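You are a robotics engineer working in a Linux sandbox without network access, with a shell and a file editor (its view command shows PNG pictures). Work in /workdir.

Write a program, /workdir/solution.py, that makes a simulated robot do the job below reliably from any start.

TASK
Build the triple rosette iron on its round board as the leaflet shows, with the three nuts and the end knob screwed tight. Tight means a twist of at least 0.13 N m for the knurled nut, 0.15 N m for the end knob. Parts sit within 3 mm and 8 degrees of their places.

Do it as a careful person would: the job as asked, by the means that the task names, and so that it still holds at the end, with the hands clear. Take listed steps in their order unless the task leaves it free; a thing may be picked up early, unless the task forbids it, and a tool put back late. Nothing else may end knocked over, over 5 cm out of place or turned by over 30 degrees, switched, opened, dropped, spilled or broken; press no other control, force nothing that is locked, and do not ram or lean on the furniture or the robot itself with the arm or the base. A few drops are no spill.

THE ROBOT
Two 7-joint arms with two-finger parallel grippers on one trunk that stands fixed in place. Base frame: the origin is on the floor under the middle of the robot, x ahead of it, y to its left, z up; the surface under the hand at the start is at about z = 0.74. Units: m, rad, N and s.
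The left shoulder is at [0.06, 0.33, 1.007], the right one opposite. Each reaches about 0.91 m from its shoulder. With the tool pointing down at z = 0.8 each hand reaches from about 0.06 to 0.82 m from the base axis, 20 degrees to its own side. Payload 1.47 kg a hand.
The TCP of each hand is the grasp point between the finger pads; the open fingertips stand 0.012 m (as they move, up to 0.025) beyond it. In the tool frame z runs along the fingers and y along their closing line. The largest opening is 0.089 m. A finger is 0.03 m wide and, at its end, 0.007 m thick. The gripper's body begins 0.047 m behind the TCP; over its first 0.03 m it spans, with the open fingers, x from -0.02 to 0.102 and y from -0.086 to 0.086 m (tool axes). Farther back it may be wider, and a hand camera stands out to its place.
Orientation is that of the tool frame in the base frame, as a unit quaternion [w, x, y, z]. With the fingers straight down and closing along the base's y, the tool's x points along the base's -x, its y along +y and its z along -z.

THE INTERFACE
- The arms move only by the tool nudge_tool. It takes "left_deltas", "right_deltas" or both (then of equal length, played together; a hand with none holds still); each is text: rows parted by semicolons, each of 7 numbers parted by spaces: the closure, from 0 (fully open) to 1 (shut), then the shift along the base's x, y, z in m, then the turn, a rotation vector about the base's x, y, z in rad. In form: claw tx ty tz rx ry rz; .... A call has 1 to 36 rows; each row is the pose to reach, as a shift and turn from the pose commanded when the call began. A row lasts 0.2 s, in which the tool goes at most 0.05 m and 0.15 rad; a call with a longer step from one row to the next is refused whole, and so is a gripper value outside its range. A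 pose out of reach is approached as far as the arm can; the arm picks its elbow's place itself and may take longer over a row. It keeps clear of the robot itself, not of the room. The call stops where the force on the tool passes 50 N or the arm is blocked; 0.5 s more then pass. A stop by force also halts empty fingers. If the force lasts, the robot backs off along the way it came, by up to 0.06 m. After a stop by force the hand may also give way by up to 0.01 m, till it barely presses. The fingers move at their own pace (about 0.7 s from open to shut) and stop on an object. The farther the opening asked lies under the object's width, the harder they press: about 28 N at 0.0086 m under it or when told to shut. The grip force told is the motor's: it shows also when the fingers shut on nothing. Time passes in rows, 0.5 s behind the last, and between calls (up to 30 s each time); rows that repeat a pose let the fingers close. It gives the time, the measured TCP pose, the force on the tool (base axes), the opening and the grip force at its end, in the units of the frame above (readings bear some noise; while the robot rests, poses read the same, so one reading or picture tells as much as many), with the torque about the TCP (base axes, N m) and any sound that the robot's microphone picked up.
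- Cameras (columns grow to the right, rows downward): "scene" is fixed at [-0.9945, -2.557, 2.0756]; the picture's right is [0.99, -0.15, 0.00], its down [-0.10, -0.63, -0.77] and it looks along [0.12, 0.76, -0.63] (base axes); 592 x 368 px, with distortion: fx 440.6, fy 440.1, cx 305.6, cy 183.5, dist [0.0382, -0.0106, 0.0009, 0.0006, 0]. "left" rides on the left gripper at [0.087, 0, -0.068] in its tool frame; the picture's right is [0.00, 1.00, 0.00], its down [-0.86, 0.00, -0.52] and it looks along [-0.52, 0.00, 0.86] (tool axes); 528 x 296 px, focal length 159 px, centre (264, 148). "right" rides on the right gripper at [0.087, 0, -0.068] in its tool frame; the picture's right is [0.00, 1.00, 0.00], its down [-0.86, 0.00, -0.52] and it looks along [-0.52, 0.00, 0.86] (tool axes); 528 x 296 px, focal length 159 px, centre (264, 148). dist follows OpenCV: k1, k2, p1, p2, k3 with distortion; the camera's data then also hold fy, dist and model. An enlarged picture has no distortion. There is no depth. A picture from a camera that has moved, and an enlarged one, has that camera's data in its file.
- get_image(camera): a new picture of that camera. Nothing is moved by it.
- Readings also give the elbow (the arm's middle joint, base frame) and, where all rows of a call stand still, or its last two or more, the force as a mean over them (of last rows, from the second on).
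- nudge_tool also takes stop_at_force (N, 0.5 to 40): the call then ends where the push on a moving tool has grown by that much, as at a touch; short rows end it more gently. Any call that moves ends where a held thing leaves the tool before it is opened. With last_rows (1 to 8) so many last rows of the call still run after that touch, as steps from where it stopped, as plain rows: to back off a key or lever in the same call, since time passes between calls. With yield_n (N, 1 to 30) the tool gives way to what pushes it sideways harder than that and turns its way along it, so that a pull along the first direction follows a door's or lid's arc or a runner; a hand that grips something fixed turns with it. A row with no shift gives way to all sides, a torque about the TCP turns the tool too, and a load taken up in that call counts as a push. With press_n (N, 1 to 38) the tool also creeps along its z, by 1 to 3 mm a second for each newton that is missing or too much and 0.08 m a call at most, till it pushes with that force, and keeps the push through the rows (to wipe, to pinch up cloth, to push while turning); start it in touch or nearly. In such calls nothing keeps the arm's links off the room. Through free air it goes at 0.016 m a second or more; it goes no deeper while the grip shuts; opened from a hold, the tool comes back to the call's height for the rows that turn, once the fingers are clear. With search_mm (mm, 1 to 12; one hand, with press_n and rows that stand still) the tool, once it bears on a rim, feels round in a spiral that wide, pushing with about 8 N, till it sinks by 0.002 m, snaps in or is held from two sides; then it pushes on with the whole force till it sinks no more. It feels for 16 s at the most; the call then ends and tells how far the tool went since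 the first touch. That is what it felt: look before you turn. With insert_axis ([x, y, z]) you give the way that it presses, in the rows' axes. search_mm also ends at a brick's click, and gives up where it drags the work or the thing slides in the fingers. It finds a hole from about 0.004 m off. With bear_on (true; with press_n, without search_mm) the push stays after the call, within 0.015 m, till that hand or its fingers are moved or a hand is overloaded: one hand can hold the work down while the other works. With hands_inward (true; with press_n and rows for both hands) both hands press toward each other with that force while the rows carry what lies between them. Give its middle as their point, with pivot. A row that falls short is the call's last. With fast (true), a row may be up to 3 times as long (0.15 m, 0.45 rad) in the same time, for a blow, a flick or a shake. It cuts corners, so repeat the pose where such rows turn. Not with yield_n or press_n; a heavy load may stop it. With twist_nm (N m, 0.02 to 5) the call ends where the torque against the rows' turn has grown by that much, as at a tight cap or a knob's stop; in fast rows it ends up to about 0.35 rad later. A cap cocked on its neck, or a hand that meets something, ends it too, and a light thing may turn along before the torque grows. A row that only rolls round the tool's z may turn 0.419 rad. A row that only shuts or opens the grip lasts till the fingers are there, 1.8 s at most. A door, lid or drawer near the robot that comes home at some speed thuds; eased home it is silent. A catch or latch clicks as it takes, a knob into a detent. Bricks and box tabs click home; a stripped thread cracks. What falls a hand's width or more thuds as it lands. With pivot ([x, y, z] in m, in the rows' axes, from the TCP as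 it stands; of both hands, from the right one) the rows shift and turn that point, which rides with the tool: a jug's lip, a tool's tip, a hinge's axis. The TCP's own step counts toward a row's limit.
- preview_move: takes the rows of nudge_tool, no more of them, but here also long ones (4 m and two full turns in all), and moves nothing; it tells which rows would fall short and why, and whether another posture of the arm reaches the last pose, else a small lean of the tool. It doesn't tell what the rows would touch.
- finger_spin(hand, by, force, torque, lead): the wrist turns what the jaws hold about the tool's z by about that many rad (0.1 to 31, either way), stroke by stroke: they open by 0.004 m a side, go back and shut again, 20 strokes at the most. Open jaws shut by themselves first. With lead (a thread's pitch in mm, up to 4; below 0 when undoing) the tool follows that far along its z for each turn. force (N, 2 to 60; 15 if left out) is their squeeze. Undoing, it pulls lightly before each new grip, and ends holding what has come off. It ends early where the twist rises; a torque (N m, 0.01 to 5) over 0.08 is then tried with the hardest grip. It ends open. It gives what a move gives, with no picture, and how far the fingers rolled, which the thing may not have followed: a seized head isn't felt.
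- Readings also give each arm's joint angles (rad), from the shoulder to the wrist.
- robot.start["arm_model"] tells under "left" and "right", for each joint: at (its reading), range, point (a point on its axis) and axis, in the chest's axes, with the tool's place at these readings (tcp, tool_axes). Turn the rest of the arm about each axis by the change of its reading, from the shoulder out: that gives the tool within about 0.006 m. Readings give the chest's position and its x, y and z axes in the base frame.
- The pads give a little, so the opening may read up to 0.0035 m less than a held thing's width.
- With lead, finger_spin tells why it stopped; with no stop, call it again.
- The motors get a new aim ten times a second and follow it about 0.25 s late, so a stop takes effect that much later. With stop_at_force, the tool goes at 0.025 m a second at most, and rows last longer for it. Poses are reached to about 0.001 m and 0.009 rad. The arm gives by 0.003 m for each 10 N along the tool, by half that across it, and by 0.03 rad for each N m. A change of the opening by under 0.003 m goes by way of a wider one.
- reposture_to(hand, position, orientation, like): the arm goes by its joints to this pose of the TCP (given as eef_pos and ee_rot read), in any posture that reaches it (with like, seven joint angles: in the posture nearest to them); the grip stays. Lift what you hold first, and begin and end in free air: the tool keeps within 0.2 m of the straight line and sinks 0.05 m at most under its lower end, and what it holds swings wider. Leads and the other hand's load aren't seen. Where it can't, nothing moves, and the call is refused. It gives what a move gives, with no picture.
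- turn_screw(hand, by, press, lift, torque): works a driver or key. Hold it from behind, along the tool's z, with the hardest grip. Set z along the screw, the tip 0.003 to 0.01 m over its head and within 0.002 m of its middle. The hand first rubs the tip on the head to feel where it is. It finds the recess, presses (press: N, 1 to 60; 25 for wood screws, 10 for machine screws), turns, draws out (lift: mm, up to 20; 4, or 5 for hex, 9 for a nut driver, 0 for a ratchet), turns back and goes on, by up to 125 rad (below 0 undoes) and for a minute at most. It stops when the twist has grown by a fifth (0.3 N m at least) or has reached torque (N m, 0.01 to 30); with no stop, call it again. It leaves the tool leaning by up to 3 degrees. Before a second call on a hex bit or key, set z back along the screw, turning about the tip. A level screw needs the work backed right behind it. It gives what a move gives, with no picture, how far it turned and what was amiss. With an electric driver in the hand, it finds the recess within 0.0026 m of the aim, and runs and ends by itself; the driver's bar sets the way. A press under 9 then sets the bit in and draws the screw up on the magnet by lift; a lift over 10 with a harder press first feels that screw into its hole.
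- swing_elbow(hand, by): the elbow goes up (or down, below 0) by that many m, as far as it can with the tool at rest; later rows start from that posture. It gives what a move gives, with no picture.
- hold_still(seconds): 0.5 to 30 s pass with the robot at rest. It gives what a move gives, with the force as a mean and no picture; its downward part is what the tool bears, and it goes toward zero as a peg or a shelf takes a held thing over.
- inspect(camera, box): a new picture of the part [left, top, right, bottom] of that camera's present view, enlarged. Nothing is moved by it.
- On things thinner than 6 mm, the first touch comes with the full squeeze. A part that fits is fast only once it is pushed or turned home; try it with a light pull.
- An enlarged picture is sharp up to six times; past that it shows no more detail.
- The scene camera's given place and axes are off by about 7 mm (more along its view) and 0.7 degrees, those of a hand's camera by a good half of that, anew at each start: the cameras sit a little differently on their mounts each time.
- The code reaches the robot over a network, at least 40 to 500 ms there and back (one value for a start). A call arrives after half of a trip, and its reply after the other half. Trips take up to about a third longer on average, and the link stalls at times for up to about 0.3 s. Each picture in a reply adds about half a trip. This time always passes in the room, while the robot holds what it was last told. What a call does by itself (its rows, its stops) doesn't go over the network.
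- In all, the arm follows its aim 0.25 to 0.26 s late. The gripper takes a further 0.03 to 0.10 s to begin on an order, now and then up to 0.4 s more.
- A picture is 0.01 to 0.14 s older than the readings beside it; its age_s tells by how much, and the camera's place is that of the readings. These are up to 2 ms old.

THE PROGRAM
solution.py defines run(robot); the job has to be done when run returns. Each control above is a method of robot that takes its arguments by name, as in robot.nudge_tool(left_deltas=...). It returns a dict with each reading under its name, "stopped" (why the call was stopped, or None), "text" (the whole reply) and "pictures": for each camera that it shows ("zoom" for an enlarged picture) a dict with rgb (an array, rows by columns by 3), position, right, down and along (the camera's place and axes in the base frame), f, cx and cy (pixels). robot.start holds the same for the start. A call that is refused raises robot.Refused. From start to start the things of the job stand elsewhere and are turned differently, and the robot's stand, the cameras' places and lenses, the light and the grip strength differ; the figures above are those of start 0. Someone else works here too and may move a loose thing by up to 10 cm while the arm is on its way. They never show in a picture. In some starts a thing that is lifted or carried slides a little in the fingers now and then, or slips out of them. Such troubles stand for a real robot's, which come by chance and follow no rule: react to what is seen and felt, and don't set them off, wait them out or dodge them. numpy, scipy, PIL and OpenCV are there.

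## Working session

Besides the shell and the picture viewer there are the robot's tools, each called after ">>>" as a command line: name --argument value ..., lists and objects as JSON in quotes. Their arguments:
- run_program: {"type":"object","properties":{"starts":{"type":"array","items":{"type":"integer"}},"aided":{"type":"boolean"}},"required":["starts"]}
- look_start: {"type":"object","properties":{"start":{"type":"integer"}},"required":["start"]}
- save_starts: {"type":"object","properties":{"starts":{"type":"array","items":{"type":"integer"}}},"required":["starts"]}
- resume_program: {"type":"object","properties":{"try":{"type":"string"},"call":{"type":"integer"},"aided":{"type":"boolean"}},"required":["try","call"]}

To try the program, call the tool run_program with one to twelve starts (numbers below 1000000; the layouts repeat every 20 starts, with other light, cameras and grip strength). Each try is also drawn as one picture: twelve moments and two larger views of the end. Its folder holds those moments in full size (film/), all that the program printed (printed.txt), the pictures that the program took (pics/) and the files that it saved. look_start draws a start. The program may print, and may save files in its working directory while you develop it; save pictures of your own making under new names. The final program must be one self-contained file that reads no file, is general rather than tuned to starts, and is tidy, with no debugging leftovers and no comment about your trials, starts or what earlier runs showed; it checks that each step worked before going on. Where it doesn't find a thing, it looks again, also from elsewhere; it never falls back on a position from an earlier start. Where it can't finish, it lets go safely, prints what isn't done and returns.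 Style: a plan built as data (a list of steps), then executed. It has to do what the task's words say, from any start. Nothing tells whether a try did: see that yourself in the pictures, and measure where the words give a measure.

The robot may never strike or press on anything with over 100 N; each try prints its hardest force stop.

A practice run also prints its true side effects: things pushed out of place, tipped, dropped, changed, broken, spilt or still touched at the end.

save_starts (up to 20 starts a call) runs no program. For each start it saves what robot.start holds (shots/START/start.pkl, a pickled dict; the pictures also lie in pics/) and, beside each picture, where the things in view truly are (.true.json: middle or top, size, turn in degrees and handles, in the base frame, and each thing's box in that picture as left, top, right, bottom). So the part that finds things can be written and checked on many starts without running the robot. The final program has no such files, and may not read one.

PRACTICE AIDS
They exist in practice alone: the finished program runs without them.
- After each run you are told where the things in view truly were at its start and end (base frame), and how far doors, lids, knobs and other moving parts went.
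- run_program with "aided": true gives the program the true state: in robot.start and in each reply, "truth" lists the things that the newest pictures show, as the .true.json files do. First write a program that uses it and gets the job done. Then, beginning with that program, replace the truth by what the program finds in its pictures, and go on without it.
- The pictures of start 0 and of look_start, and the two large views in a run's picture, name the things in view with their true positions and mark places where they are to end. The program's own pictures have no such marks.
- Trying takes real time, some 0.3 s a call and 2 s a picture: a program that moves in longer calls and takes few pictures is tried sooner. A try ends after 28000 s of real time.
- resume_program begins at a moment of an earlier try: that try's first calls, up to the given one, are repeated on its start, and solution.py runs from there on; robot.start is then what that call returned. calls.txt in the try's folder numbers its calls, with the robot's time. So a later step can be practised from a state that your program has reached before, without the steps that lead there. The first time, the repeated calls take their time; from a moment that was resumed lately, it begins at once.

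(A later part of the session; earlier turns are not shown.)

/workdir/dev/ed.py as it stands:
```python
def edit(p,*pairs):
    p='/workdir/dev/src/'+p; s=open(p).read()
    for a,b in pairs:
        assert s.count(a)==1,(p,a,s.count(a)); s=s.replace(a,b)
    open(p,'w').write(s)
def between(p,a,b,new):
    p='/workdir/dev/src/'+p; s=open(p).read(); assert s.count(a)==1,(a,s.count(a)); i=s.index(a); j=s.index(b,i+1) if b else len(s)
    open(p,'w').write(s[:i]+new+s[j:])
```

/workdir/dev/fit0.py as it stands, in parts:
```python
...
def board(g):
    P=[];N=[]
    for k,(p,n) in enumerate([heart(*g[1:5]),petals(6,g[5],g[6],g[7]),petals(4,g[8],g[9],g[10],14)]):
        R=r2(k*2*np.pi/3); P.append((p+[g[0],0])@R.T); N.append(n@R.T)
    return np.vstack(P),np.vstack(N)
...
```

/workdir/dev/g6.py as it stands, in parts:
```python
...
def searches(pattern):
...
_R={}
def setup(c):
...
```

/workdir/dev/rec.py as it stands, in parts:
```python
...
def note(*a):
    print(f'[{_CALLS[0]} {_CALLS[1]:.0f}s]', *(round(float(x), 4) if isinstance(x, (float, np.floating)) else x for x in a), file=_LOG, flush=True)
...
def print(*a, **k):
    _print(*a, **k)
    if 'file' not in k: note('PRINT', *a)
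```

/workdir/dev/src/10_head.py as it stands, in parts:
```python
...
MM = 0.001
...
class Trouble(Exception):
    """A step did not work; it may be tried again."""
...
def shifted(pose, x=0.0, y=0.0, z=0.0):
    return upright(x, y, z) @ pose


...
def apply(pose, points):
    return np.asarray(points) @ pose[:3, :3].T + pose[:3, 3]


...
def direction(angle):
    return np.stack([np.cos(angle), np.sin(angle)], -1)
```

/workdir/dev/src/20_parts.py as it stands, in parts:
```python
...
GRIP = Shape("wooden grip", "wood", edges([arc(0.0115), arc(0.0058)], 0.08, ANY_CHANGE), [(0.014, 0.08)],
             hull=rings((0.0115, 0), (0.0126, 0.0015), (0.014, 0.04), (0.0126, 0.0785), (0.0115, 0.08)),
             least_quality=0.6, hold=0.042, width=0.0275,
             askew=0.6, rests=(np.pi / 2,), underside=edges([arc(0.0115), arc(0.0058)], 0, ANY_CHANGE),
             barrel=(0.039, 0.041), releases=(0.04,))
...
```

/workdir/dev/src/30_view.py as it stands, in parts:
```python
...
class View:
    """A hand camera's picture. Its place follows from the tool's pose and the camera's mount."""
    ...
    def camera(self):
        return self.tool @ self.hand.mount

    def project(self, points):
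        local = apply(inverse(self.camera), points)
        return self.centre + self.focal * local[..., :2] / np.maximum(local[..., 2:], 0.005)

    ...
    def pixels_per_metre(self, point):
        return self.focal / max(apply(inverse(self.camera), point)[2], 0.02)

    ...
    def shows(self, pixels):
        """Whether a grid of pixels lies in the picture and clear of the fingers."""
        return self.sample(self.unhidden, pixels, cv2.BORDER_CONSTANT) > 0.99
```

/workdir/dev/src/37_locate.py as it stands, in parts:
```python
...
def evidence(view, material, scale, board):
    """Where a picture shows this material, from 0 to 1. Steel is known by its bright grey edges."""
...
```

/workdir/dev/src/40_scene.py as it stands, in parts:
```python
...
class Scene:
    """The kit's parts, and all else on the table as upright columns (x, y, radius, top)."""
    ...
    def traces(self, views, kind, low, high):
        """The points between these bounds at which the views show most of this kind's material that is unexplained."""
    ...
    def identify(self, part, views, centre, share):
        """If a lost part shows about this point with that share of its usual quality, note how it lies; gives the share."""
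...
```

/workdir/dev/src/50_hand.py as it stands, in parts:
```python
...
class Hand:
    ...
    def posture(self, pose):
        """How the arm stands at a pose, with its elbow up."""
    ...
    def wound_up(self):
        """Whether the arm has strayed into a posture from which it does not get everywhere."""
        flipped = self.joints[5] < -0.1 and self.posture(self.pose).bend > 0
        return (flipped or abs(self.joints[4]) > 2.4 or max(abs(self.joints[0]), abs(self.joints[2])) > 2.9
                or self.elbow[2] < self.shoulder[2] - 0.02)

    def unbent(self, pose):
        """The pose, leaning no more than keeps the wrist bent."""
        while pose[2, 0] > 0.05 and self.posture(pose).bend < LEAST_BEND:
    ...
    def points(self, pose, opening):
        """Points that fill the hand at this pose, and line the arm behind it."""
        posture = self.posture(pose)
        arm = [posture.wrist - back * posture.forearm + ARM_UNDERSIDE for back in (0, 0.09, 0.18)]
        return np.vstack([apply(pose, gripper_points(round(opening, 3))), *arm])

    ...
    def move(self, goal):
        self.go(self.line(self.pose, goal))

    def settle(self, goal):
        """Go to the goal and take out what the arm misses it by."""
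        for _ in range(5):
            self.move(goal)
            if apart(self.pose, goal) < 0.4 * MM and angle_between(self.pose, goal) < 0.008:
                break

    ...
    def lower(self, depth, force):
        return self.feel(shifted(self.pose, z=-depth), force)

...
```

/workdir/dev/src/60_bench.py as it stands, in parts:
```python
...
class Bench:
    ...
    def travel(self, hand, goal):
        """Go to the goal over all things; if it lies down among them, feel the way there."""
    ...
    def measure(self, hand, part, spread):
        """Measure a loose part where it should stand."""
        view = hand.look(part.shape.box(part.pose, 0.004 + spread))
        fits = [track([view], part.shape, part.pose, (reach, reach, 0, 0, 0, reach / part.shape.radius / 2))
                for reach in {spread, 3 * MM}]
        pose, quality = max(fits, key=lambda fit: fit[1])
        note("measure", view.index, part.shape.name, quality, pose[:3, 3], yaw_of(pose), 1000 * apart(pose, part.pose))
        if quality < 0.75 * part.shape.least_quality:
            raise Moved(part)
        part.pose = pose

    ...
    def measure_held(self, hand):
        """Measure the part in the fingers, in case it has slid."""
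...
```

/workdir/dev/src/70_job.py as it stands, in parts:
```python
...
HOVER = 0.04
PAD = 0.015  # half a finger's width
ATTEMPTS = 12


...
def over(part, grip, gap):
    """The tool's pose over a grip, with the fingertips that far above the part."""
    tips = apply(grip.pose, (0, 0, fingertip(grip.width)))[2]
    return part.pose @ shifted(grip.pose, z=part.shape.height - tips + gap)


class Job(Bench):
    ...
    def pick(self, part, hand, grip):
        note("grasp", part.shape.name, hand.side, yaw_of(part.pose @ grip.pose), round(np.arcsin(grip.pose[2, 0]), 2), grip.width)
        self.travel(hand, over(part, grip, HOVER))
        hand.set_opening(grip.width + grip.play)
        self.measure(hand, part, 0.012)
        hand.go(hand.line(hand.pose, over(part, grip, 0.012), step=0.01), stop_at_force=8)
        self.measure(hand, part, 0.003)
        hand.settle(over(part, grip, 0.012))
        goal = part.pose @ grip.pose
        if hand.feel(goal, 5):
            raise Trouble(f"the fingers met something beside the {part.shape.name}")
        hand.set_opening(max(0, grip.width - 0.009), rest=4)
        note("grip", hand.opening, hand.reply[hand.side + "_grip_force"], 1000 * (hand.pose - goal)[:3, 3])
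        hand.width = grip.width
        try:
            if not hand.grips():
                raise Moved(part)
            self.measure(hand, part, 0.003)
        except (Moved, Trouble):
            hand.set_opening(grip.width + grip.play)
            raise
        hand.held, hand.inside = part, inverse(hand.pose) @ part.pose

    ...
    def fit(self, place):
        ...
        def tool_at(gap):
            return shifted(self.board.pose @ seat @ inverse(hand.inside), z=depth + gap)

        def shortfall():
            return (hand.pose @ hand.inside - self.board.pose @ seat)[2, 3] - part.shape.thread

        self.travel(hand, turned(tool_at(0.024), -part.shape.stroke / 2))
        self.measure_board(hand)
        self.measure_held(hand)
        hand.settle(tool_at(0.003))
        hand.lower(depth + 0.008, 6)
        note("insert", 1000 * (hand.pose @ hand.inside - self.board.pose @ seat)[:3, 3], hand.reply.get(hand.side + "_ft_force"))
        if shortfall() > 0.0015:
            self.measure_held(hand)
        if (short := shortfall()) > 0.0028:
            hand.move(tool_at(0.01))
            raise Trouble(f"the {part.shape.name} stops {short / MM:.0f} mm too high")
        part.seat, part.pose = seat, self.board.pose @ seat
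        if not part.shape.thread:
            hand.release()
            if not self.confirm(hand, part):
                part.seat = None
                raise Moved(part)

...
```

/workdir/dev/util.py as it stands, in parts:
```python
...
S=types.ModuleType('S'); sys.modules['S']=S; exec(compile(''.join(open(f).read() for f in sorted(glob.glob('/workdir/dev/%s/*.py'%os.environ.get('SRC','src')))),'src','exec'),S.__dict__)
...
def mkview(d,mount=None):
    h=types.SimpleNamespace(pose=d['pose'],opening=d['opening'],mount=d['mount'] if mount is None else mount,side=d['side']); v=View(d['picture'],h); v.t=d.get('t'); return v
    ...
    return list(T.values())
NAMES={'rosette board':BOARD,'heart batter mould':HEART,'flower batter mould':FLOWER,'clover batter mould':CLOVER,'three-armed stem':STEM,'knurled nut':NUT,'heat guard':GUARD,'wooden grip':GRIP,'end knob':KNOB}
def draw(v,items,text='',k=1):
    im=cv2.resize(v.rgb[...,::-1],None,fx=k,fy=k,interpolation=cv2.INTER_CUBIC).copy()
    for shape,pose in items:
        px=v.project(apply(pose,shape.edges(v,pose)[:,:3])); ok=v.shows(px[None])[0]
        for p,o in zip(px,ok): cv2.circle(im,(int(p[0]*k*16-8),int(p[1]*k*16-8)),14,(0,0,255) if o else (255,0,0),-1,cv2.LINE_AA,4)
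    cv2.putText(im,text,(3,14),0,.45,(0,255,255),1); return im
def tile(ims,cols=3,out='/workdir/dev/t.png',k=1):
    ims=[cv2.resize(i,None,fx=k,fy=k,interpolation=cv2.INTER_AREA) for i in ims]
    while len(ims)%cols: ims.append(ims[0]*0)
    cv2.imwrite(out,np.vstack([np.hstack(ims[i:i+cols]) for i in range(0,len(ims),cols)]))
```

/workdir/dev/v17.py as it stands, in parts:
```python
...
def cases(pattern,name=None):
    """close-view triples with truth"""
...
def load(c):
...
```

```bash
cd /workdir/dev; python - <<'E'
from ed import *
edit('50_hand.py',('''        """Whether the arm has strayed into a posture from which it does not get everywhere."""
        flipped = self.joints[5] < -0.1 and self.posture(self.pose).bend > 0
        return (flipped or abs(self.joints[4]) > 2.4 or max(abs(self.joints[0]), abs(self.joints[2])) > 2.9
                or self.elbow[2] < self.shoulder[2] - 0.02)
''','''        """Whether the arm has strayed into a posture from which it does not get everywhere."""
        swing, lift, twist, _, forearm_roll, bend, _ = self.joints
        flipped = bend < -0.1 and self.posture(self.pose).bend > 0
        swung = abs(swing) > (1.6 if lift < 0 and not self.held else 2.9)
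        sunk = self.elbow[2] < self.shoulder[2] - 0.02
        return flipped or swung or sunk or abs(twist) > 2.9 or abs(forearm_roll) > 2.4
'''))
edit('60_bench.py',('''        """Measure a loose part where it should stand."""
''','''        """Measure a loose part where it should stand, unless it lies and would be seen edge on."""
        if part.shape.tilt and hand.pose[2, 0] < -0.25:
            return
'''))
edit('70_job.py',('''        self.travel(hand, over(part, grip, HOVER))
        hand.set_opening''','''        self.travel(hand, over(part, grip, HOVER))
        if hand.wound_up():
            self.travel(hand, over(part, grip, HOVER))
        hand.set_opening'''),
('''        hand.settle(tool_at(0.003))
        hand.lower(depth + 0.008, 6)
        note("insert", 1000 * (hand.pose @ hand.inside - self.board.pose @ seat)[:3, 3], hand.reply.get(hand.side + "_ft_force"))
        if shortfall() > 0.0015:
            self.measure_held(hand)
        if (short := shortfall()) > 0.0028:
            hand.move(tool_at(0.01))
            raise Trouble(f"the {part.shape.name} stops {short / MM:.0f} mm too high")
''','''        for aside in AIMS:
            hand.settle(shifted(tool_at(0.003), *aside))
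            hand.lower(depth + 0.008, 6)
            note("insert", 1000 * (hand.pose @ hand.inside - self.board.pose @ seat)[:3, 3], hand.reply.get(hand.side + "_ft_force"))
            if shortfall() > 0.0015:
                self.measure_held(hand)
            if (short := shortfall()) < 0.0028:
                break
            hand.move(shifted(hand.pose, z=(tool_at(0.006) - hand.pose)[2, 3]))
        else:
            raise Trouble(f"the {part.shape.name} stops {short / MM:.0f} mm too high")
'''),
('ATTEMPTS = 12\n','''AIMS = [(0, 0), *1.2 * MM * direction(np.radians([0, 120, 240, 180, 60, 300]))]  # tried in turn until a part goes on
ATTEMPTS = 12
'''))
E
cat g6.py; cat v17.py; cat v13.py | head -30; awk -F'[][ ]' '$2>=555 && $2<=660' ../runs/035_start334/log.txt | cut -c1-150 | head -50
```

```text
"""replay the searches of an aided m6 run offline"""
from util import *
import re,time
LOG=[]
S.note=lambda *a: LOG.append(a)
View.index=0
TN={'nut':'knurl','end knob':'end k','stem':'three'}
KINDS={k.name:k for k in KIT}
def searches(pattern):
    out=[]
    for run in sorted(glob.glob('/workdir/runs/'+pattern)):
        cur=None; L=[l for l in open(run+'/log.txt') if l[0]=='[']; T=open(run+'/texts.txt').read()
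        insp=[int(n) for n in re.findall(r'^#(\d+) inspect',T,flags=re.M)]
        for l in L:
            n,r=re.match(r'\[(\d+) \d+s\] (.*)',l).groups(); n=int(n)
            vec=lambda: np.array(re.search(r'\[(.*?)\]',r)[1].split(),float)
            if r.startswith('measure'): at=vec(); last=at
            if r.startswith('grasp'): first=None
            if r.startswith('measure') and first is None: first=at
            if r.startswith('LOST') or r.startswith('set aside'): last=vec()
            m=re.search('the (.*) is not where',r.split(': ')[-1])
            if m and m[1]!='board':
                i=sum(c<=n for c in insp); cur=dict(run=run,call=n,name=m[1],wide=i,close=[],last=last,first=first); out.append(cur)
            if r.startswith('locate') and cur and int(r.split()[1])!=cur['wide']: cur['close'].append(int(r.split()[1]))
            if r.startswith('found again') or r.startswith('GAVEUP'): cur=None
    return out
_R={}
def setup(c):
    if c['run'] not in _R: _R.clear(); _R[c['run']]=records(c['run'])
    R=_R[c['run']]; st=sorted(glob.glob(c['run']+'/state_*.pkl')); before=[s for s in st if int(s.split('state_')[1][:4])<=c['call']]
    d=pickle.load(open((before or st)[-1 if before else 0],'rb')); sc=Scene(d['table']); sc.clutter,sc.bare=d['clutter'],d['bare']
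    for part,(n,p,f) in zip(sc.parts,d['parts']): part.pose,part.seat=p,f
    kind=KINDS[c['name']]; cand=[p for p in sc.parts if p.shape is kind and p.pose is not None and (p.seat is None or not before)]
    part=min(cand,key=lambda p:np.linalg.norm(p.pose[:3,3]-c['first'])); part.pose=part.seat=None; part.last_place=c['last']
    ts={tuple(t['centre']):t for r in R[c['wide']:c['wide']+3]+[R[i] for i in c['close']] for t in r['truth'] or [] if t['name'][:5]==TN.get(kind.name,kind.name[:5])}
    ts=[t for t in ts.values() if not any(p.shape is kind and np.linalg.norm(p.pose[:2,3]-t['centre'][:2])<0.008 for p in sc.known())]
    return R,sc,part,ts[0] if ts else None
if __name__=='__main__':
  for k,c in enumerate(searches(sys.argv[1])):
    if len(sys.argv)>2 and str(k) not in sys.argv[2:] and c['name'][:3] not in sys.argv[2:]: continue
    R,sc,part,t=setup(c); kind=part.shape; V=[mkview(r) for r in R[c['wide']:c['wide']+3]]; last=part.last_place[:2]; out=[]; t0=time.time()
    tc=np.array(t['centre']) if t else np.zeros(3)
    for centre in sc.traces(V,kind,(*last-0.2,sc.table),(*last+0.2,sc.table+0.2)):
        mass=LOG[-1][2]; ok=sc.identify(part,V,centre,0.7)
        s=f"[d{1000*np.linalg.norm((centre-tc)[:2]):.0f} m{mass:.3f} q{LOG[-1][3]:.2f} t{np.degrees(LOG[-1][4]):.0f} {'Y' if ok else 'n'}"; done=False
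        if ok:
            cen=apply(part.pose,part.shape.points.mean(0)); part.pose=None
            for i in c['close']:
                W=[mkview(r) for r in R[i:i+3]]
                if all(w.shows(w.project(cen[None,None])).all() for w in W) and W[0].pixels_per_metre(cen)>1500:
                    done=sc.identify(part,W,cen,0.85); s+=f" -> q{LOG[-1][3]:.2f} t{np.degrees(LOG[-1][4]):.0f} {'Y' if done else 'n'}"
                    if done: s+=f" {(1000*(apply(part.pose@part.shape.rest,(0,0,kind.height/2))-tc)).round(1)}"
                    part.pose=None; break
        out.append(s+']')
        if done and not os.environ.get('ALL'): break
    print(k,c['run'][-3:],c['call'],c['name'],t and t['tilt'],*out,f'{time.time()-t0:.0f}s',flush=True)
from util import *
import re
S.note=lambda *a:0
def cases(pattern,name=None):
    """close-view triples with truth"""
    out=[]
    for run in sorted(glob.glob('/workdir/runs/'+pattern)):
        L=[l for l in open(run+'/log.txt') if l[0]=='[']
        for a,b in zip(L,L[1:]):
            m=re.match(r'\[(\d+) \d+s\] found again (\d+) (\D+) (\S+) \[(.*?)\]',a); c=re.search(r' (\d+) \[\((\d+), \[(.*?)\]',b)
            if m and c and (not name or m[3] in name): out.append(dict(run=run,call=int(m[1]),view=int(m[2]),name=m[3],got=int(c[1]),tilt=int(c[2]),centre=np.array(eval(c[3]))))
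    return out
_R={}
def load(c):
    if c['run'] not in _R: _R.clear(); _R[c['run']]=records(c['run'])
    R=_R[c['run']]; st=sorted(glob.glob(c['run']+'/state_*.pkl')); before=[s for s in st if int(s.split('state_')[1][:4])<=c['call']]
    d=pickle.load(open((before or st)[-1 if before else 0],'rb')); sc=Scene(d['table']); sc.clutter,sc.bare=d['clutter'],d['bare']
    for part,(n,p,f) in zip(sc.parts,d['parts']): part.pose,part.seat=p,f
    kind={k.name:k for k in KIT}[c['name']]
    tr=[t['centre'] for r in R[max(0,c['view']-3):c['view']+3] for t in r['truth'] or []]
    cand=[p for p in sc.parts if p.shape is kind and p.pose is not None and (p.seat is None or not before)]
    part=max(cand,key=lambda p:min([np.linalg.norm(p.pose[:2,3]-t[:2]) for t in tr if np.linalg.norm(t-c['centre'])>0.003]+[1])); part.pose=part.seat=None
    return [mkview(r) for r in R[c['view']:c['view']+3]],sc,part,kind
if __name__=='__main__':
    ims=[]
    for c in cases('034*'):
        if abs(c['got']-c['tilt'])>7:
            V,sc,part,kind=load(c); p,q=locate(V,kind,sc,c['centre']); print(c,q,np.degrees(np.arccos(p[2,2])))
            ims+=[draw(v,[(kind,p)],'%s %d q%.2f t%d/%d'%(c['run'][-3:],c['view'],q,np.degrees(np.arccos(p[2,2])),c['tilt'])) for v in V]
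    tile(ims,6,k=0.6)
from mock import *
import collections
def load2(st):
    run=st.rsplit('/',1)[0]; d=pickle.load(open(st,'rb'))
    job=MJob(types.SimpleNamespace(start=pickle.load(open(run+'/start_small.pkl','rb'))))
    sc=job.scene; sc.table, sc.clutter, sc.bare = d['table'], d['clutter'], d['bare']
    for part,(n,p,f) in zip(sc.parts,d['parts']): part.pose,part.seat=p,f
    for h,(m,c,k,ins,pose,op,j) in zip(job.hands,d['hands']): h.pose,h.opening,h.joints,h.job=pose,op,list(j),job
    job.stat=dict(roll=0,reach=1,bend=9,clear=(1,)); return job
if __name__=='__main__':
  job=load2(sorted(glob.glob('../runs/033_start317/state*'))[-1]); sc=job.scene
  part=job.loose(NUT)[0]; print(part.pose[:3,3]); c=sc.clutter; n=c[np.abs(c[:,1]-part.pose[1,3])<0.006]; print(n[:8])
  for hand in job.hands:
    best=[]
    for g in carrying_grips(NUT,True):
        p=part.pose@g.pose; po=hand.posture(p); o=over(part,g,HOVER)
        best.append((round(job.room(hand,p,g.width+g.play,[part]),3),hand.reaches(p),hand.reaches(o),round(yaw_of(p),2),round(np.arcsin(g.pose[2,0]),2),round(po.spare,3),round(po.bend,2),round(hand.roll_at(p),2)))
    print(hand.side); [print(*b) for b in sorted(best,reverse=True)[:6]]; [print(*b) for b in sorted([b for b in best if b[1]],reverse=True)[:6]]
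[555 1362s] measure 189 heat guard 0.9713 [ 0.3991 -0.1949  0.7403] 0.0 0.2104
[558 1368s] grip 0.0195 17.7 [ 0.0867 -0.2319  0.2456]
[559 1368s] measure 190 heat guard 0.9608 [ 0.3989 -0.1952  0.7403] -0.0 0.3996
[560 1372s] DROP heat guard [-0.    -0.     0.213]
[562 1376s] LOST heat guard [ 0.5253 -0.0231  0.9526] 0.0108 None
[562 1376s] TROUBLE slide the heat guard down the rod: the heat guard is not where it was
[571 1392s] trace [ 0.4493 -0.0391  0.7763] 0.566
[571 1392s] locate 191 heat guard 0.394 2.34 [ 0.4498 -0.0363  0.7777] [ 0.4493 -0.0391  0.7763]
[571 1392s] trace [0.5573 0.0489 0.7763] 0.3932
[571 1392s] locate 191 heat guard 0.3607 1.89 [0.5662 0.0594 0.7736] [0.5573 0.0489 0.7763]
[571 1392s] trace [ 0.4693 -0.0791  0.7763] 0.1437
[571 1392s] locate 191 heat guard 0.2409 2.05 [ 0.4455 -0.0705  0.7801] [ 0.4693 -0.0791  0.7763]
[571 1392s] trace [ 0.6533 -0.0351  0.8523] 0.1367
[571 1392s] locate 191 heat guard 0.4478 2.77 [ 0.6691 -0.0326  0.841 ] [ 0.6533 -0.0351  0.8523]
[571 1392s] trace [0.5133 0.0569 0.7763] 0.1319
[571 1392s] locate 191 heat guard 0.2506 2.01 [0.5245 0.0667 0.7749] [0.5133 0.0569 0.7763]
[571 1392s] trace [0.6653 0.0809 0.8083] 0.1251
[571 1392s] locate 191 heat guard 0.4818 1.38 [0.675  0.0792 0.7978] [0.6653 0.0809 0.8083]
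[579 1441s] locate 194 heat guard 0.2347 1.53 [0.6868 0.0882 0.7882] [0.6712 0.0794 0.7986]
[601 1475s] trace [ 0.574  -0.092   0.7923] 0.3598
[601 1475s] locate 197 heat guard 0.4867 1.85 [ 0.5936 -0.0881  0.7842] [ 0.574  -0.092   0.7923]
[607 1499s] locate 211 heat guard 0.1751 1.94 [ 0.599  -0.0793  0.7761] [ 0.5908 -0.0857  0.7832]
[607 1499s] trace [ 0.454  -0.044   0.7803] 0.2184
[607 1499s] locate 197 heat guard 0.4086 2.95 [ 0.445  -0.0414  0.7757] [ 0.454  -0.044   0.7803]
[607 1499s] trace [ 0.534  -0.116   0.7803] 0.192
[607 1499s] locate 197 heat guard 0.4813 1.77 [ 0.5455 -0.1184  0.7858] [ 0.534  -0.116   0.7803]
[613 1536s] locate 214 heat guard 0.1956 2.06 [ 0.5512 -0.1102  0.7786] [ 0.5446 -0.1147  0.785 ]
[613 1536s] trace [ 0.49   -0.112   0.7763] 0.1087
[613 1536s] locate 197 heat guard 0.4511 1.36 [ 0.5056 -0.1163  0.7855] [ 0.49   -0.112   0.7763]
[613 1536s] trace [ 0.606  -0.06    0.7763] 0.0891
[613 1536s] locate 197 heat guard 0.448 1.94 [ 0.6013 -0.0757  0.7802] [ 0.606  -0.06    0.7763]
[613 1536s] trace [ 0.45   -0.088   0.7763] 0.0546
[613 1536s] locate 197 heat guard 0.3004 1.32 [ 0.4534 -0.0841  0.7855] [ 0.45   -0.088   0.7763]
[636 1599s] trace [ 0.454  -0.048   0.7803] 0.3221
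[636 1599s] locate 217 heat guard 0.2661 1.2 [ 0.4638 -0.0493  0.7835] [ 0.454  -0.048   0.7803]
[636 1599s] trace [ 0.586  -0.084   0.7763] 0.1186
[636 1599s] locate 217 heat guard 0.4469 1.94 [ 0.5951 -0.084   0.7785] [ 0.586  -0.084   0.7763]
[636 1599s] trace [ 0.55   -0.112   0.7763] 0.0537
[636 1599s] locate 217 heat guard 0.3501 1.92 [ 0.5617 -0.1105  0.777 ] [ 0.55   -0.112   0.7763]
[636 1599s] trace [0.55   0.044  0.7803] 0.0421
[636 1599s] locate 217 heat guard 0.37 1.99 [0.56   0.0599 0.7788] [0.55   0.044  0.7803]
[636 1599s] trace [ 0.606  -0.044   0.7763] 0.0417
[636 1599s] locate 217 heat guard 0.485 1.97 [ 0.6066 -0.0626  0.7827] [ 0.606  -0.044   0.7763]
[642 1642s] locate 231 heat guard 0.1776 1.93 [ 0.5985 -0.0796  0.7749] [ 0.6034 -0.0611  0.7812]
[642 1642s] trace [0.666  0.22   0.7923] 0.0366
[642 1642s] locate 217 heat guard 0.1686 1.6 [0.6775 0.2195 0.7776] [0.666  0.22   0.7923]
[642 1642s] GAVEUP the heat guard is nowhere to be found
```

```bash
cd /workdir/dev; cat > x6.py <<'E'
from g6 import *
C=searches('035*'); ims=[]
for k,c in enumerate(C):
    if (c['run'][-3:],c['call']) in (('334',562),('335',390)) or c['run'][-3:]=='334' and c['name']=='nut' and len(c['close'])!=1:
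        R,sc,part,t=setup(c); kind=part.shape; V=[mkview(r) for r in R[c['wide']:c['wide']+3]]; print(k,c,t)
        for v in V: ims.append(v.rgb[...,::-1].copy())
        for v in V:
            e=evidence(v,kind.material,v.focal/(v.camera[2,3]-sc.table),sc.board); ims.append((v.rgb[...,::-1]*0.3+e[...,None]*170).astype(np.uint8))
tile(ims,3,k=0.8)
E
python x6.py
```

```text
68 {'run': '/workdir/runs/035_start334', 'call': 164, 'name': 'nut', 'wide': 53, 'close': [56, 56, 70, 56, 73, 56, 56, 76, 56, 79, 79, 93, 79, 79, 79, 79, 96], 'last': array([ 0.576, -0.01 ,  0.903]), 'first': array([0.348, 0.049, 0.74 ])} {'name': 'knurled nut', 'centre': [0.522, 0.005, 0.771], 'size': [0.023, 0.022, 0.015], 'yaw': 141.0, 'tilt': 49, 'foot_top_z': [0.755, 0.787]}
69 {'run': '/workdir/runs/035_start334', 'call': 270, 'name': 'nut', 'wide': 102, 'close': [105, 119, 105, 122], 'last': array([0.441, 0.004, 0.862]), 'first': array([ 0.308, -0.024,  0.74 ])} {'name': 'knurled nut', 'centre': [0.396, 0.266, 0.747], 'size': [0.023, 0.022, 0.015], 'yaw': -161.0, 'tilt': 180, 'foot_top_z': [0.74, 0.755]}
71 {'run': '/workdir/runs/035_start334', 'call': 562, 'name': 'heat guard', 'wide': 191, 'close': [194, 197, 211, 197, 197, 214, 197, 197, 197, 217, 217, 217, 217, 217, 231, 217], 'last': array([ 0.525, -0.023,  0.953]), 'first': array([ 0.399, -0.195,  0.74 ])} {'name': 'heat guard', 'centre': [0.445, -0.042, 0.768], 'size': [0.048, 0.048, 0.014], 'yaw': 28.0, 'tilt': 0, 'foot_top_z': [0.761, 0.775]}
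74 {'run': '/workdir/runs/035_start335', 'call': 390, 'name': 'heat guard', 'wide': 142, 'close': [145, 148, 151, 151, 151, 151, 165, 165, 179, 165, 182, 165], 'last': array([ 0.468, -0.089,  0.952]), 'first': array([ 0.388, -0.257,  0.74 ])} {'name': 'heat guard', 'centre': [0.411, -0.115, 0.768], 'size': [0.048, 0.048, 0.014], 'yaw': 128.0, 'tilt': 180, 'foot_top_z': [0.761, 0.775]}
```

View /workdir/dev/t.png

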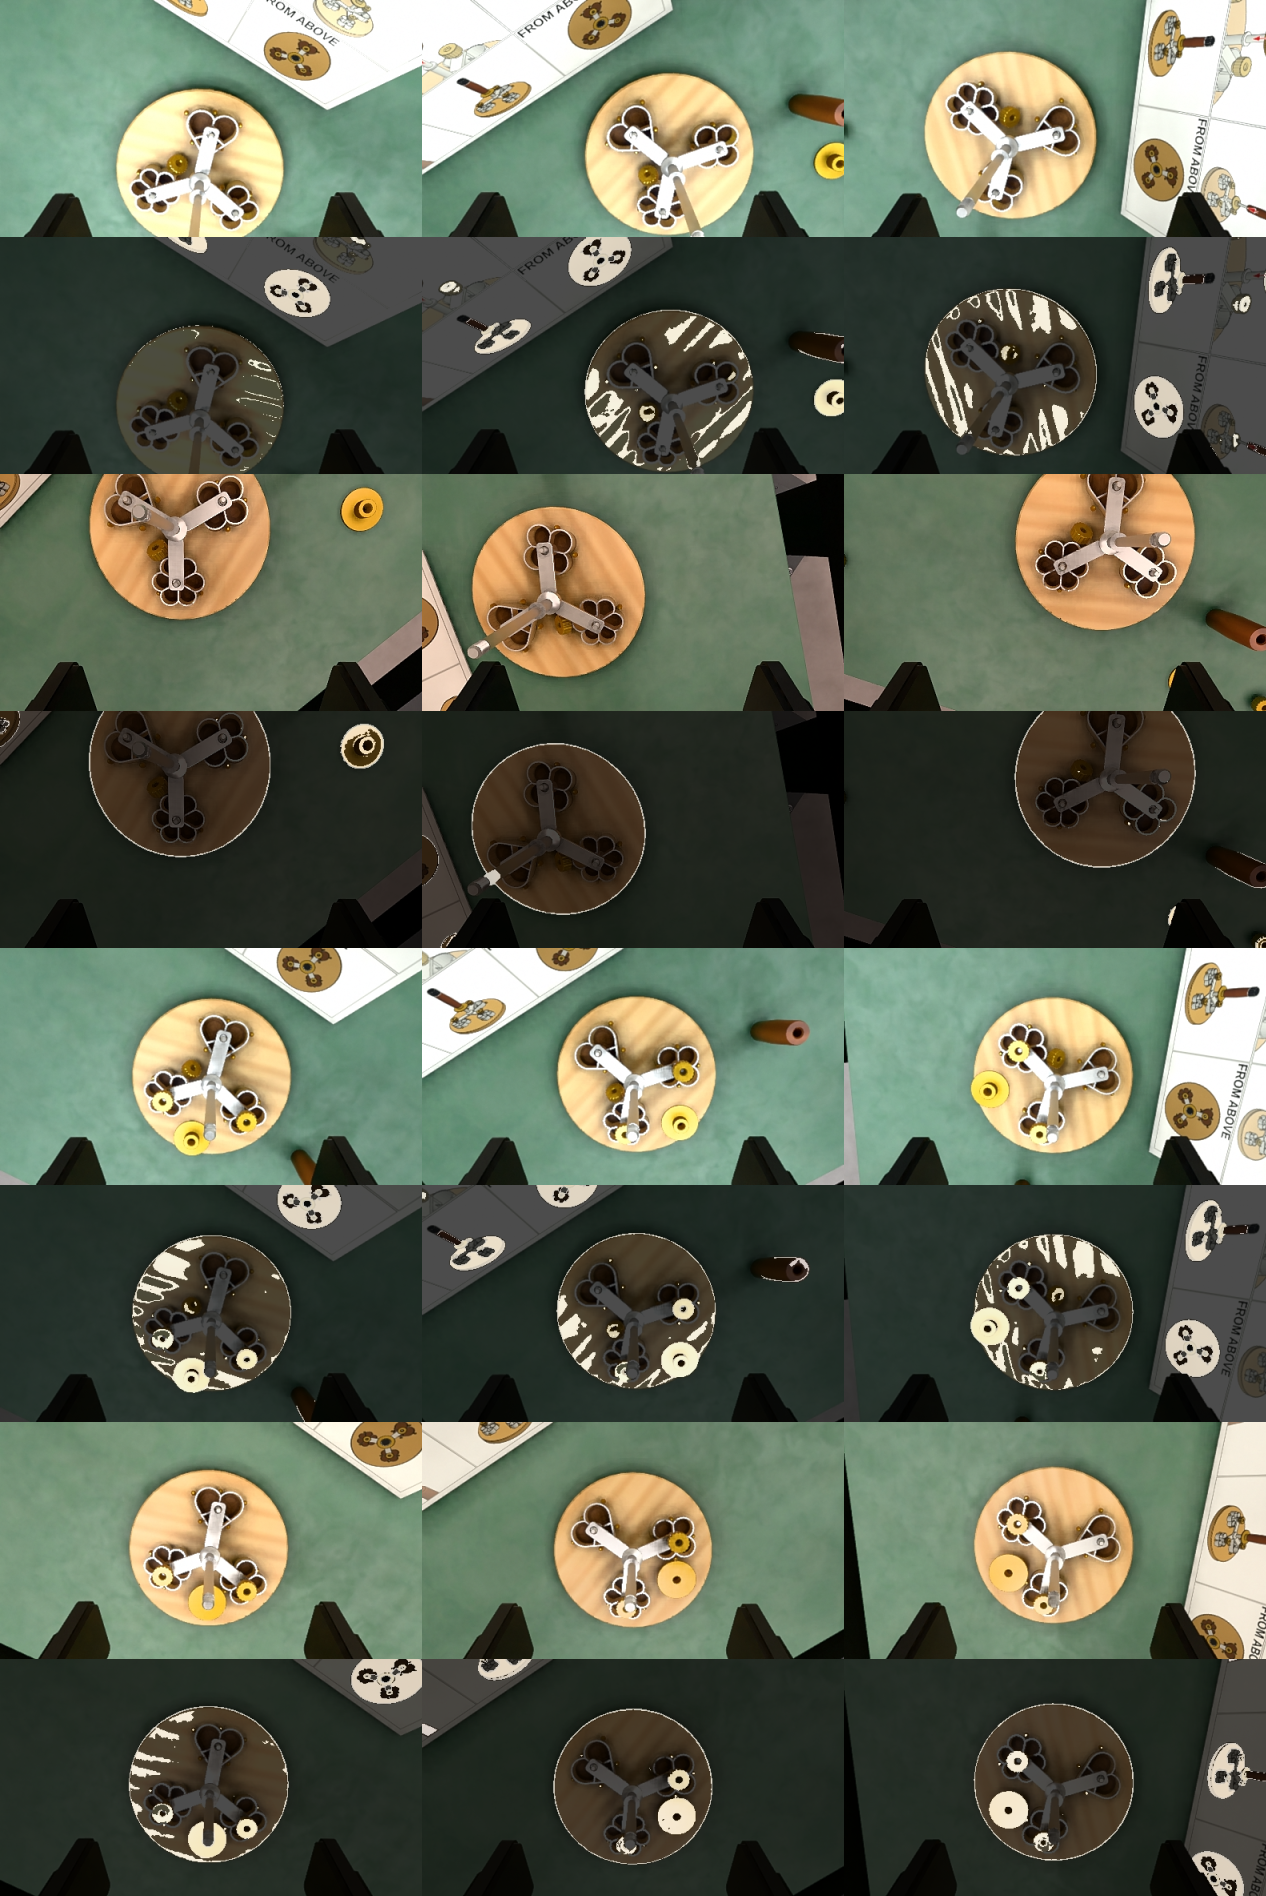

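```bash
cd /workdir/dev; cat > mkset.py <<'E'
from g6 import *
out=[]
for k,c in enumerate(searches(sys.argv[1])):
    if c['name'] not in ('nut','heat guard','wooden grip','end knob'): continue
    try: R,sc,part,t=setup(c)
    except Exception as e: print('skip',c,e); continue
    if not t: continue
    tc=np.array(t['centre']); close=None
    for i in c['close']:
        W=[mkview(r) for r in R[i:i+3]]
        if all(w.shows(w.project(tc[None,None])).all() for w in W) and W[0].pixels_per_metre(tc)>1500: close=i; break
    key=(c['run'],c['name'],tuple(np.round(tc,2)),t['tilt'])
    if any(o['key']==key for o in out): continue
    slim=lambda rs:[{a:r[a] for a in ('picture','side','pose','opening','mount')} for r in rs]
    out.append(dict(key=key,id=f"{c['run'][-3:]}@{c['call']}",name=c['name'],truth=t,last=c['last'],wide=slim(R[c['wide']:c['wide']+3]),close=close and slim(R[close:close+3]),
        table=sc.table,clutter=sc.clutter,bare=sc.bare,parts=[(p.pose,p.seat) for p in sc.parts],k=sc.parts.index(part)))
import v17
for c in v17.cases(sys.argv[1],('nut','heat guard','wooden grip','end knob')):
    key=(c['run'],c['name'],tuple(np.round(c['centre'],2)),c['tilt'])
    if any(o['key']==key for o in out) or abs(c['got']-c['tilt'])<7: continue
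    V,sc,part,kind=v17.load(c); R=v17._R[c['run']]; i=c['view']
    out.append(dict(key=key,id=f"{c['run'][-3:]}@{c['call']}",name=c['name'],truth=dict(centre=c['centre'],tilt=c['tilt']),last=c['centre'],wide=slim(R[i-3:i]),close=slim(R[i:i+3]),
        table=sc.table,clutter=sc.clutter,bare=sc.bare,parts=[(p.pose,p.seat) for p in sc.parts],k=sc.parts.index(part)))
pickle.dump(out,open(sys.argv[2],'wb')); print(len(out))
E
cat > g8.py <<'E'
"""replay wide + close search on a set made by mkset.py: g8.py set.pkl [ids/names]; env P=0/1"""
from util import *
import time,inspect
LOG=[]; S.note=lambda *a: LOG.append(a); View.index=0
def scene(c):
    sc=Scene(c['table']); sc.clutter,sc.bare=c['clutter'],c['bare']
    for p,(a,b) in zip(sc.parts,c['parts']): p.pose,p.seat=a,b
    return sc,sc.parts[c['k']]
if __name__=='__main__':
  for k,c in enumerate(pickle.load(open(sys.argv[1],'rb'))):
    if 'P' in os.environ and k%2!=int(os.environ['P']): continue
    if sys.argv[2:] and c['id'] not in sys.argv[2:] and c['name'][:3] not in sys.argv[2:]: continue
    sc,part=scene(c); kind=part.shape; V=[mkview(r) for r in c['wide']]; last=c['last'][:2]; tc=np.array(c['truth']['centre']); t0=time.time(); s='no trace'; good=False
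    def err(): return np.linalg.norm(apply(part.pose@part.shape.rest,(0,0,kind.height/2))-tc)*1000
    def terr():
        d=np.degrees(LOG[-1][4]); return min(abs(d-c['truth']['tilt']),abs(180-d-c['truth']['tilt']) if kind is GRIP else 999)
    for n,centre in enumerate(sc.traces(V,kind,(*last-0.2,sc.table),(*last+0.2,sc.table+0.2))):
        if np.linalg.norm((centre-tc)[:2])>0.025: continue
        share=sc.identify(part,V,centre,0.7); s=f'#{n} wide q{LOG[-1][3]:.2f} t{np.degrees(LOG[-1][4]):.0f}'
        if share:
            s+=f' e{err():.1f}'; good=terr()<15 and err()<4
            if c['close']:
                cen=apply(part.pose,part.shape.points.mean(0)); hint=[part.pose@part.shape.rest]; part.pose=None
                ok=sc.identify(part,[mkview(r) for r in c['close']],cen,max(0.6,1.55-share),*[hint][:len(inspect.signature(sc.identify).parameters)-4])
                s+=f' close q{LOG[-1][3]:.2f} t{np.degrees(LOG[-1][4]):.0f}'+(f' e{err():.1f}' if ok else ' rejected'); good=bool(ok) and terr()<10 and err()<3
        break
    print('ok ' if good else 'BAD',c['id'],c['name'],c['truth']['tilt'],f"z{1000*(tc[2]-sc.table):.0f}",s,f'{time.time()-t0:.0f}s',flush=True)
E
time python mkset.py '035*' set035.pkl; ls -la set035.pkl; export OMP_NUM_THREADS=1 OPENBLAS_NUM_THREADS=1; (P=0 timeout 520 python g8.py set035.pkl > a0.txt &  P=1 timeout 520 python g8.py set035.pkl > a1.txt; wait); cat a0.txt a1.txt | sort -k3,3 -k1,1
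```

```text
60
-rw-r--r-- 1 agent agent 170095353 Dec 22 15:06 set035.pkl
ok  330@671 end knob 0 z10 #0 wide q0.96 t11 e0.7 close q0.97 t2 e0.9 15s
ok  331@892 end knob 0 z10 #0 wide q0.98 t4 e0.8 close q0.95 t1 e1.0 14s
ok  332@532 end knob 0 z31 #0 wide q0.90 t2 e2.1 close q0.97 t2 e0.6 10s
ok  336@652 end knob 0 z10 #0 wide q0.99 t10 e0.8 close q0.96 t1 e0.6 11s
ok  337@591 end knob 0 z10 #0 wide q0.95 t3 e1.2 close q0.97 t2 e0.9 13s
BAD 334@562 heat guard 0 z28 #0 wide q0.36 t135 11s
BAD 335@390 heat guard 180 z28 #0 wide q0.44 t167 10s
ok  328@449 heat guard 8 z28 #0 wide q0.91 t5 e3.2 close q0.74 t6 e0.5 22s
ok  329@449 heat guard 156 z10 #0 wide q0.85 t159 e0.7 close q0.67 t158 e0.5 23s
ok  329@507 heat guard 180 z7 #0 wide q0.63 t163 e6.0 close q0.84 t176 e0.4 23s
ok  329@710 heat guard 180 z7 #0 wide q0.58 t170 e1.7 close q0.79 t177 e0.4 23s
ok  330@468 heat guard 31 z18 #0 wide q0.86 t31 e0.8 close q0.78 t29 e0.8 24s
ok  331@774 heat guard 0 z7 #0 wide q0.75 t14 e6.1 close q0.76 t2 e0.5 22s
ok  332@349 heat guard 0 z7 #0 wide q0.70 t10 e6.2 close q0.67 t2 e1.1 23s
ok  333@576 heat guard 30 z18 #0 wide q0.92 t29 e1.7 close q0.84 t28 e0.8 22s
ok  336@456 heat guard 24 z37 #0 wide q0.67 t25 e1.3 close q0.55 t24 e1.1 21s
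BAD 329@207 nut 0 z7 no trace 0s
BAD 330@362 nut 0 z45 #0 wide q0.52 t11 e1.9 close q0.59 t51 e2.7 18s
BAD 331@626 nut 58 z11 #0 wide q0.91 t64 e0.9 close q0.54 t113 e3.4 13s
BAD 333@391 nut 0 z7 #0 wide q0.83 t6 e5.3 close q0.74 t47 e3.8 14s
BAD 334@164 nut 49 z31 no trace 0s
BAD 334@270 nut 180 z7 no trace 0s
BAD 334@484 nut 0 z7 #0 wide q0.99 t5 e1.1 close q0.82 t11 e0.8 17s
BAD 335@160 nut 90 z-729 no trace 0s
BAD 336@352 nut 90 z11 #0 wide q0.93 t93 e0.7 close q0.64 t152 e2.5 15s
BAD 336@381 nut 90 z11 #0 wide q0.90 t96 e0.7 close q0.67 t124 e2.4 16s
ok  328@287 nut 0 z7 #0 wide q0.87 t5 e4.0 close q0.93 t1 e0.6 18s
ok  328@339 nut 1 z45 #0 wide q0.80 t3 e2.5 close q0.89 t2 e0.6 18s
ok  328@400 nut 0 z28 #0 wide q0.94 t5 e2.9 close q0.90 t6 e1.3 14s
ok  329@302 nut 180 z7 #0 wide q0.82 t3 e3.4 close q0.97 t180 e0.7 16s
ok  330@191 nut 180 z28 #0 wide q0.79 t2 e2.5 close q0.87 t179 e0.9 17s
ok  330@409 nut 180 z28 #0 wide q0.51 t21 e2.5 close q0.61 t177 e0.9 16s
ok  331@196 nut 180 z7 #0 wide q0.89 t5 e1.3 close q0.96 t180 e0.8 18s
ok  331@265 nut 180 z7 #0 wide q0.73 t5 e1.1 close q0.80 t179 e0.8 15s
ok  331@429 nut 180 z28 #0 wide q0.67 t20 e2.0 close q0.94 t179 e1.1 13s
ok  331@576 nut 60 z11 #0 wide q0.94 t66 e0.7 close q0.84 t61 e0.6 15s
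ok  332@185 nut 90 z11 #0 wide q0.87 t88 e1.0 close q0.90 t91 e0.9 11s
ok  333@149 nut 90 z11 #0 wide q0.96 t90 e0.7 close q0.96 t91 e0.6 15s
ok  333@233 nut 180 z28 #0 wide q0.81 t10 e1.3 close q0.92 t179 e0.8 15s
ok  333@259 nut 180 z29 #0 wide q0.75 t131 e3.5 close q0.86 t179 e1.3 12s
ok  333@463 nut 180 z7 #0 wide q0.93 t5 e1.2 close q0.98 t179 e1.1 17s
ok  334@407 nut 180 z7 #0 wide q0.86 t163 e3.4 close q0.98 t178 e0.9 18s
ok  336@206 nut 18 z9 #0 wide q0.70 t18 e0.6 close q0.78 t17 e0.3 12s
ok  336@277 nut 180 z7 #0 wide q0.67 t21 e2.3 close q0.95 t178 e0.5 13s
ok  337@189 nut 90 z32 #0 wide q0.73 t91 e2.2 close q0.56 t87 e0.2 13s
ok  337@312 nut 180 z7 #0 wide q0.97 t18 e1.8 close q1.00 t179 e1.0 11s
ok  337@395 nut 180 z7 #0 wide q0.86 t7 e2.8 close q0.99 t179 e0.9 14s
ok  328@502 wooden grip 88 z34 #0 wide q0.85 t91 e0.5 close q0.77 t93 e0.8 11s
ok  328@669 wooden grip 180 z40 #0 wide q0.84 t1 e0.4 close q0.76 t1 e0.2 7s
ok  329@787 wooden grip 88 z13 #0 wide q0.78 t92 e4.9 close q0.91 t88 e1.2 10s
ok  329@863 wooden grip 180 z40 #0 wide q0.85 t1 e0.8 close q0.69 t0 e0.6 9s
ok  329@878 wooden grip 180 z40 #0 wide q0.85 t2 e1.7 close q0.74 t1 e0.5 7s
ok  329@911 wooden grip 92 z13 #0 wide q0.79 t91 e3.7 close q0.86 t88 e1.1 10s
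ok  329@970 wooden grip 92 z13 #0 wide q0.48 t56 e19.6 close q0.86 t92 e1.2 12s
ok  330@525 wooden grip 88 z13 #0 wide q0.83 t89 e3.1 close q0.81 t89 e1.7 11s
ok  330@571 wooden grip 88 z13 #0 wide q0.78 t96 e2.1 close q0.82 t88 e1.3 14s
ok  331@821 wooden grip 0 z40 #0 wide q0.87 t2 e1.2 close q0.81 t1 e0.7 6s
ok  332@409 wooden grip 92 z13 #0 wide q0.65 t76 e4.6 close q0.85 t93 e1.2 9s
ok  333@624 wooden grip 92 z13 #0 wide q0.93 t86 e1.3 close q0.93 t87 e1.4 13s
ok  336@511 wooden grip 92 z13 #0 wide q0.79 t92 e3.8 close q0.87 t92 e0.9 11s
real	0m16.333s
user	0m11.876s
sys	0m1.827s
```

```bash
cd /workdir/dev; cat > x7.py <<'E'
from g8 import *
ims=[]
for c in pickle.load(open('set035.pkl','rb')):
    if c['id'] in sys.argv[1:]:
        sc,part=scene(c); kind=part.shape; V=[mkview(r) for r in c['close']]
        for v in V: ims.append(draw(v,[],c['id'])[:,90:-90])
        for v in V:
            e=evidence(v,kind.material,v.focal/(v.camera[2,3]-sc.table),sc.board); ims.append((v.rgb[...,::-1]*0.3+e[...,None]*170).astype(np.uint8)[:,90:-90])
tile(ims,6,k=0.7)
E
python x7.py 330@362 331@626 333@391 334@484 336@352 336@381 337@189
```

```text
(no output)
```

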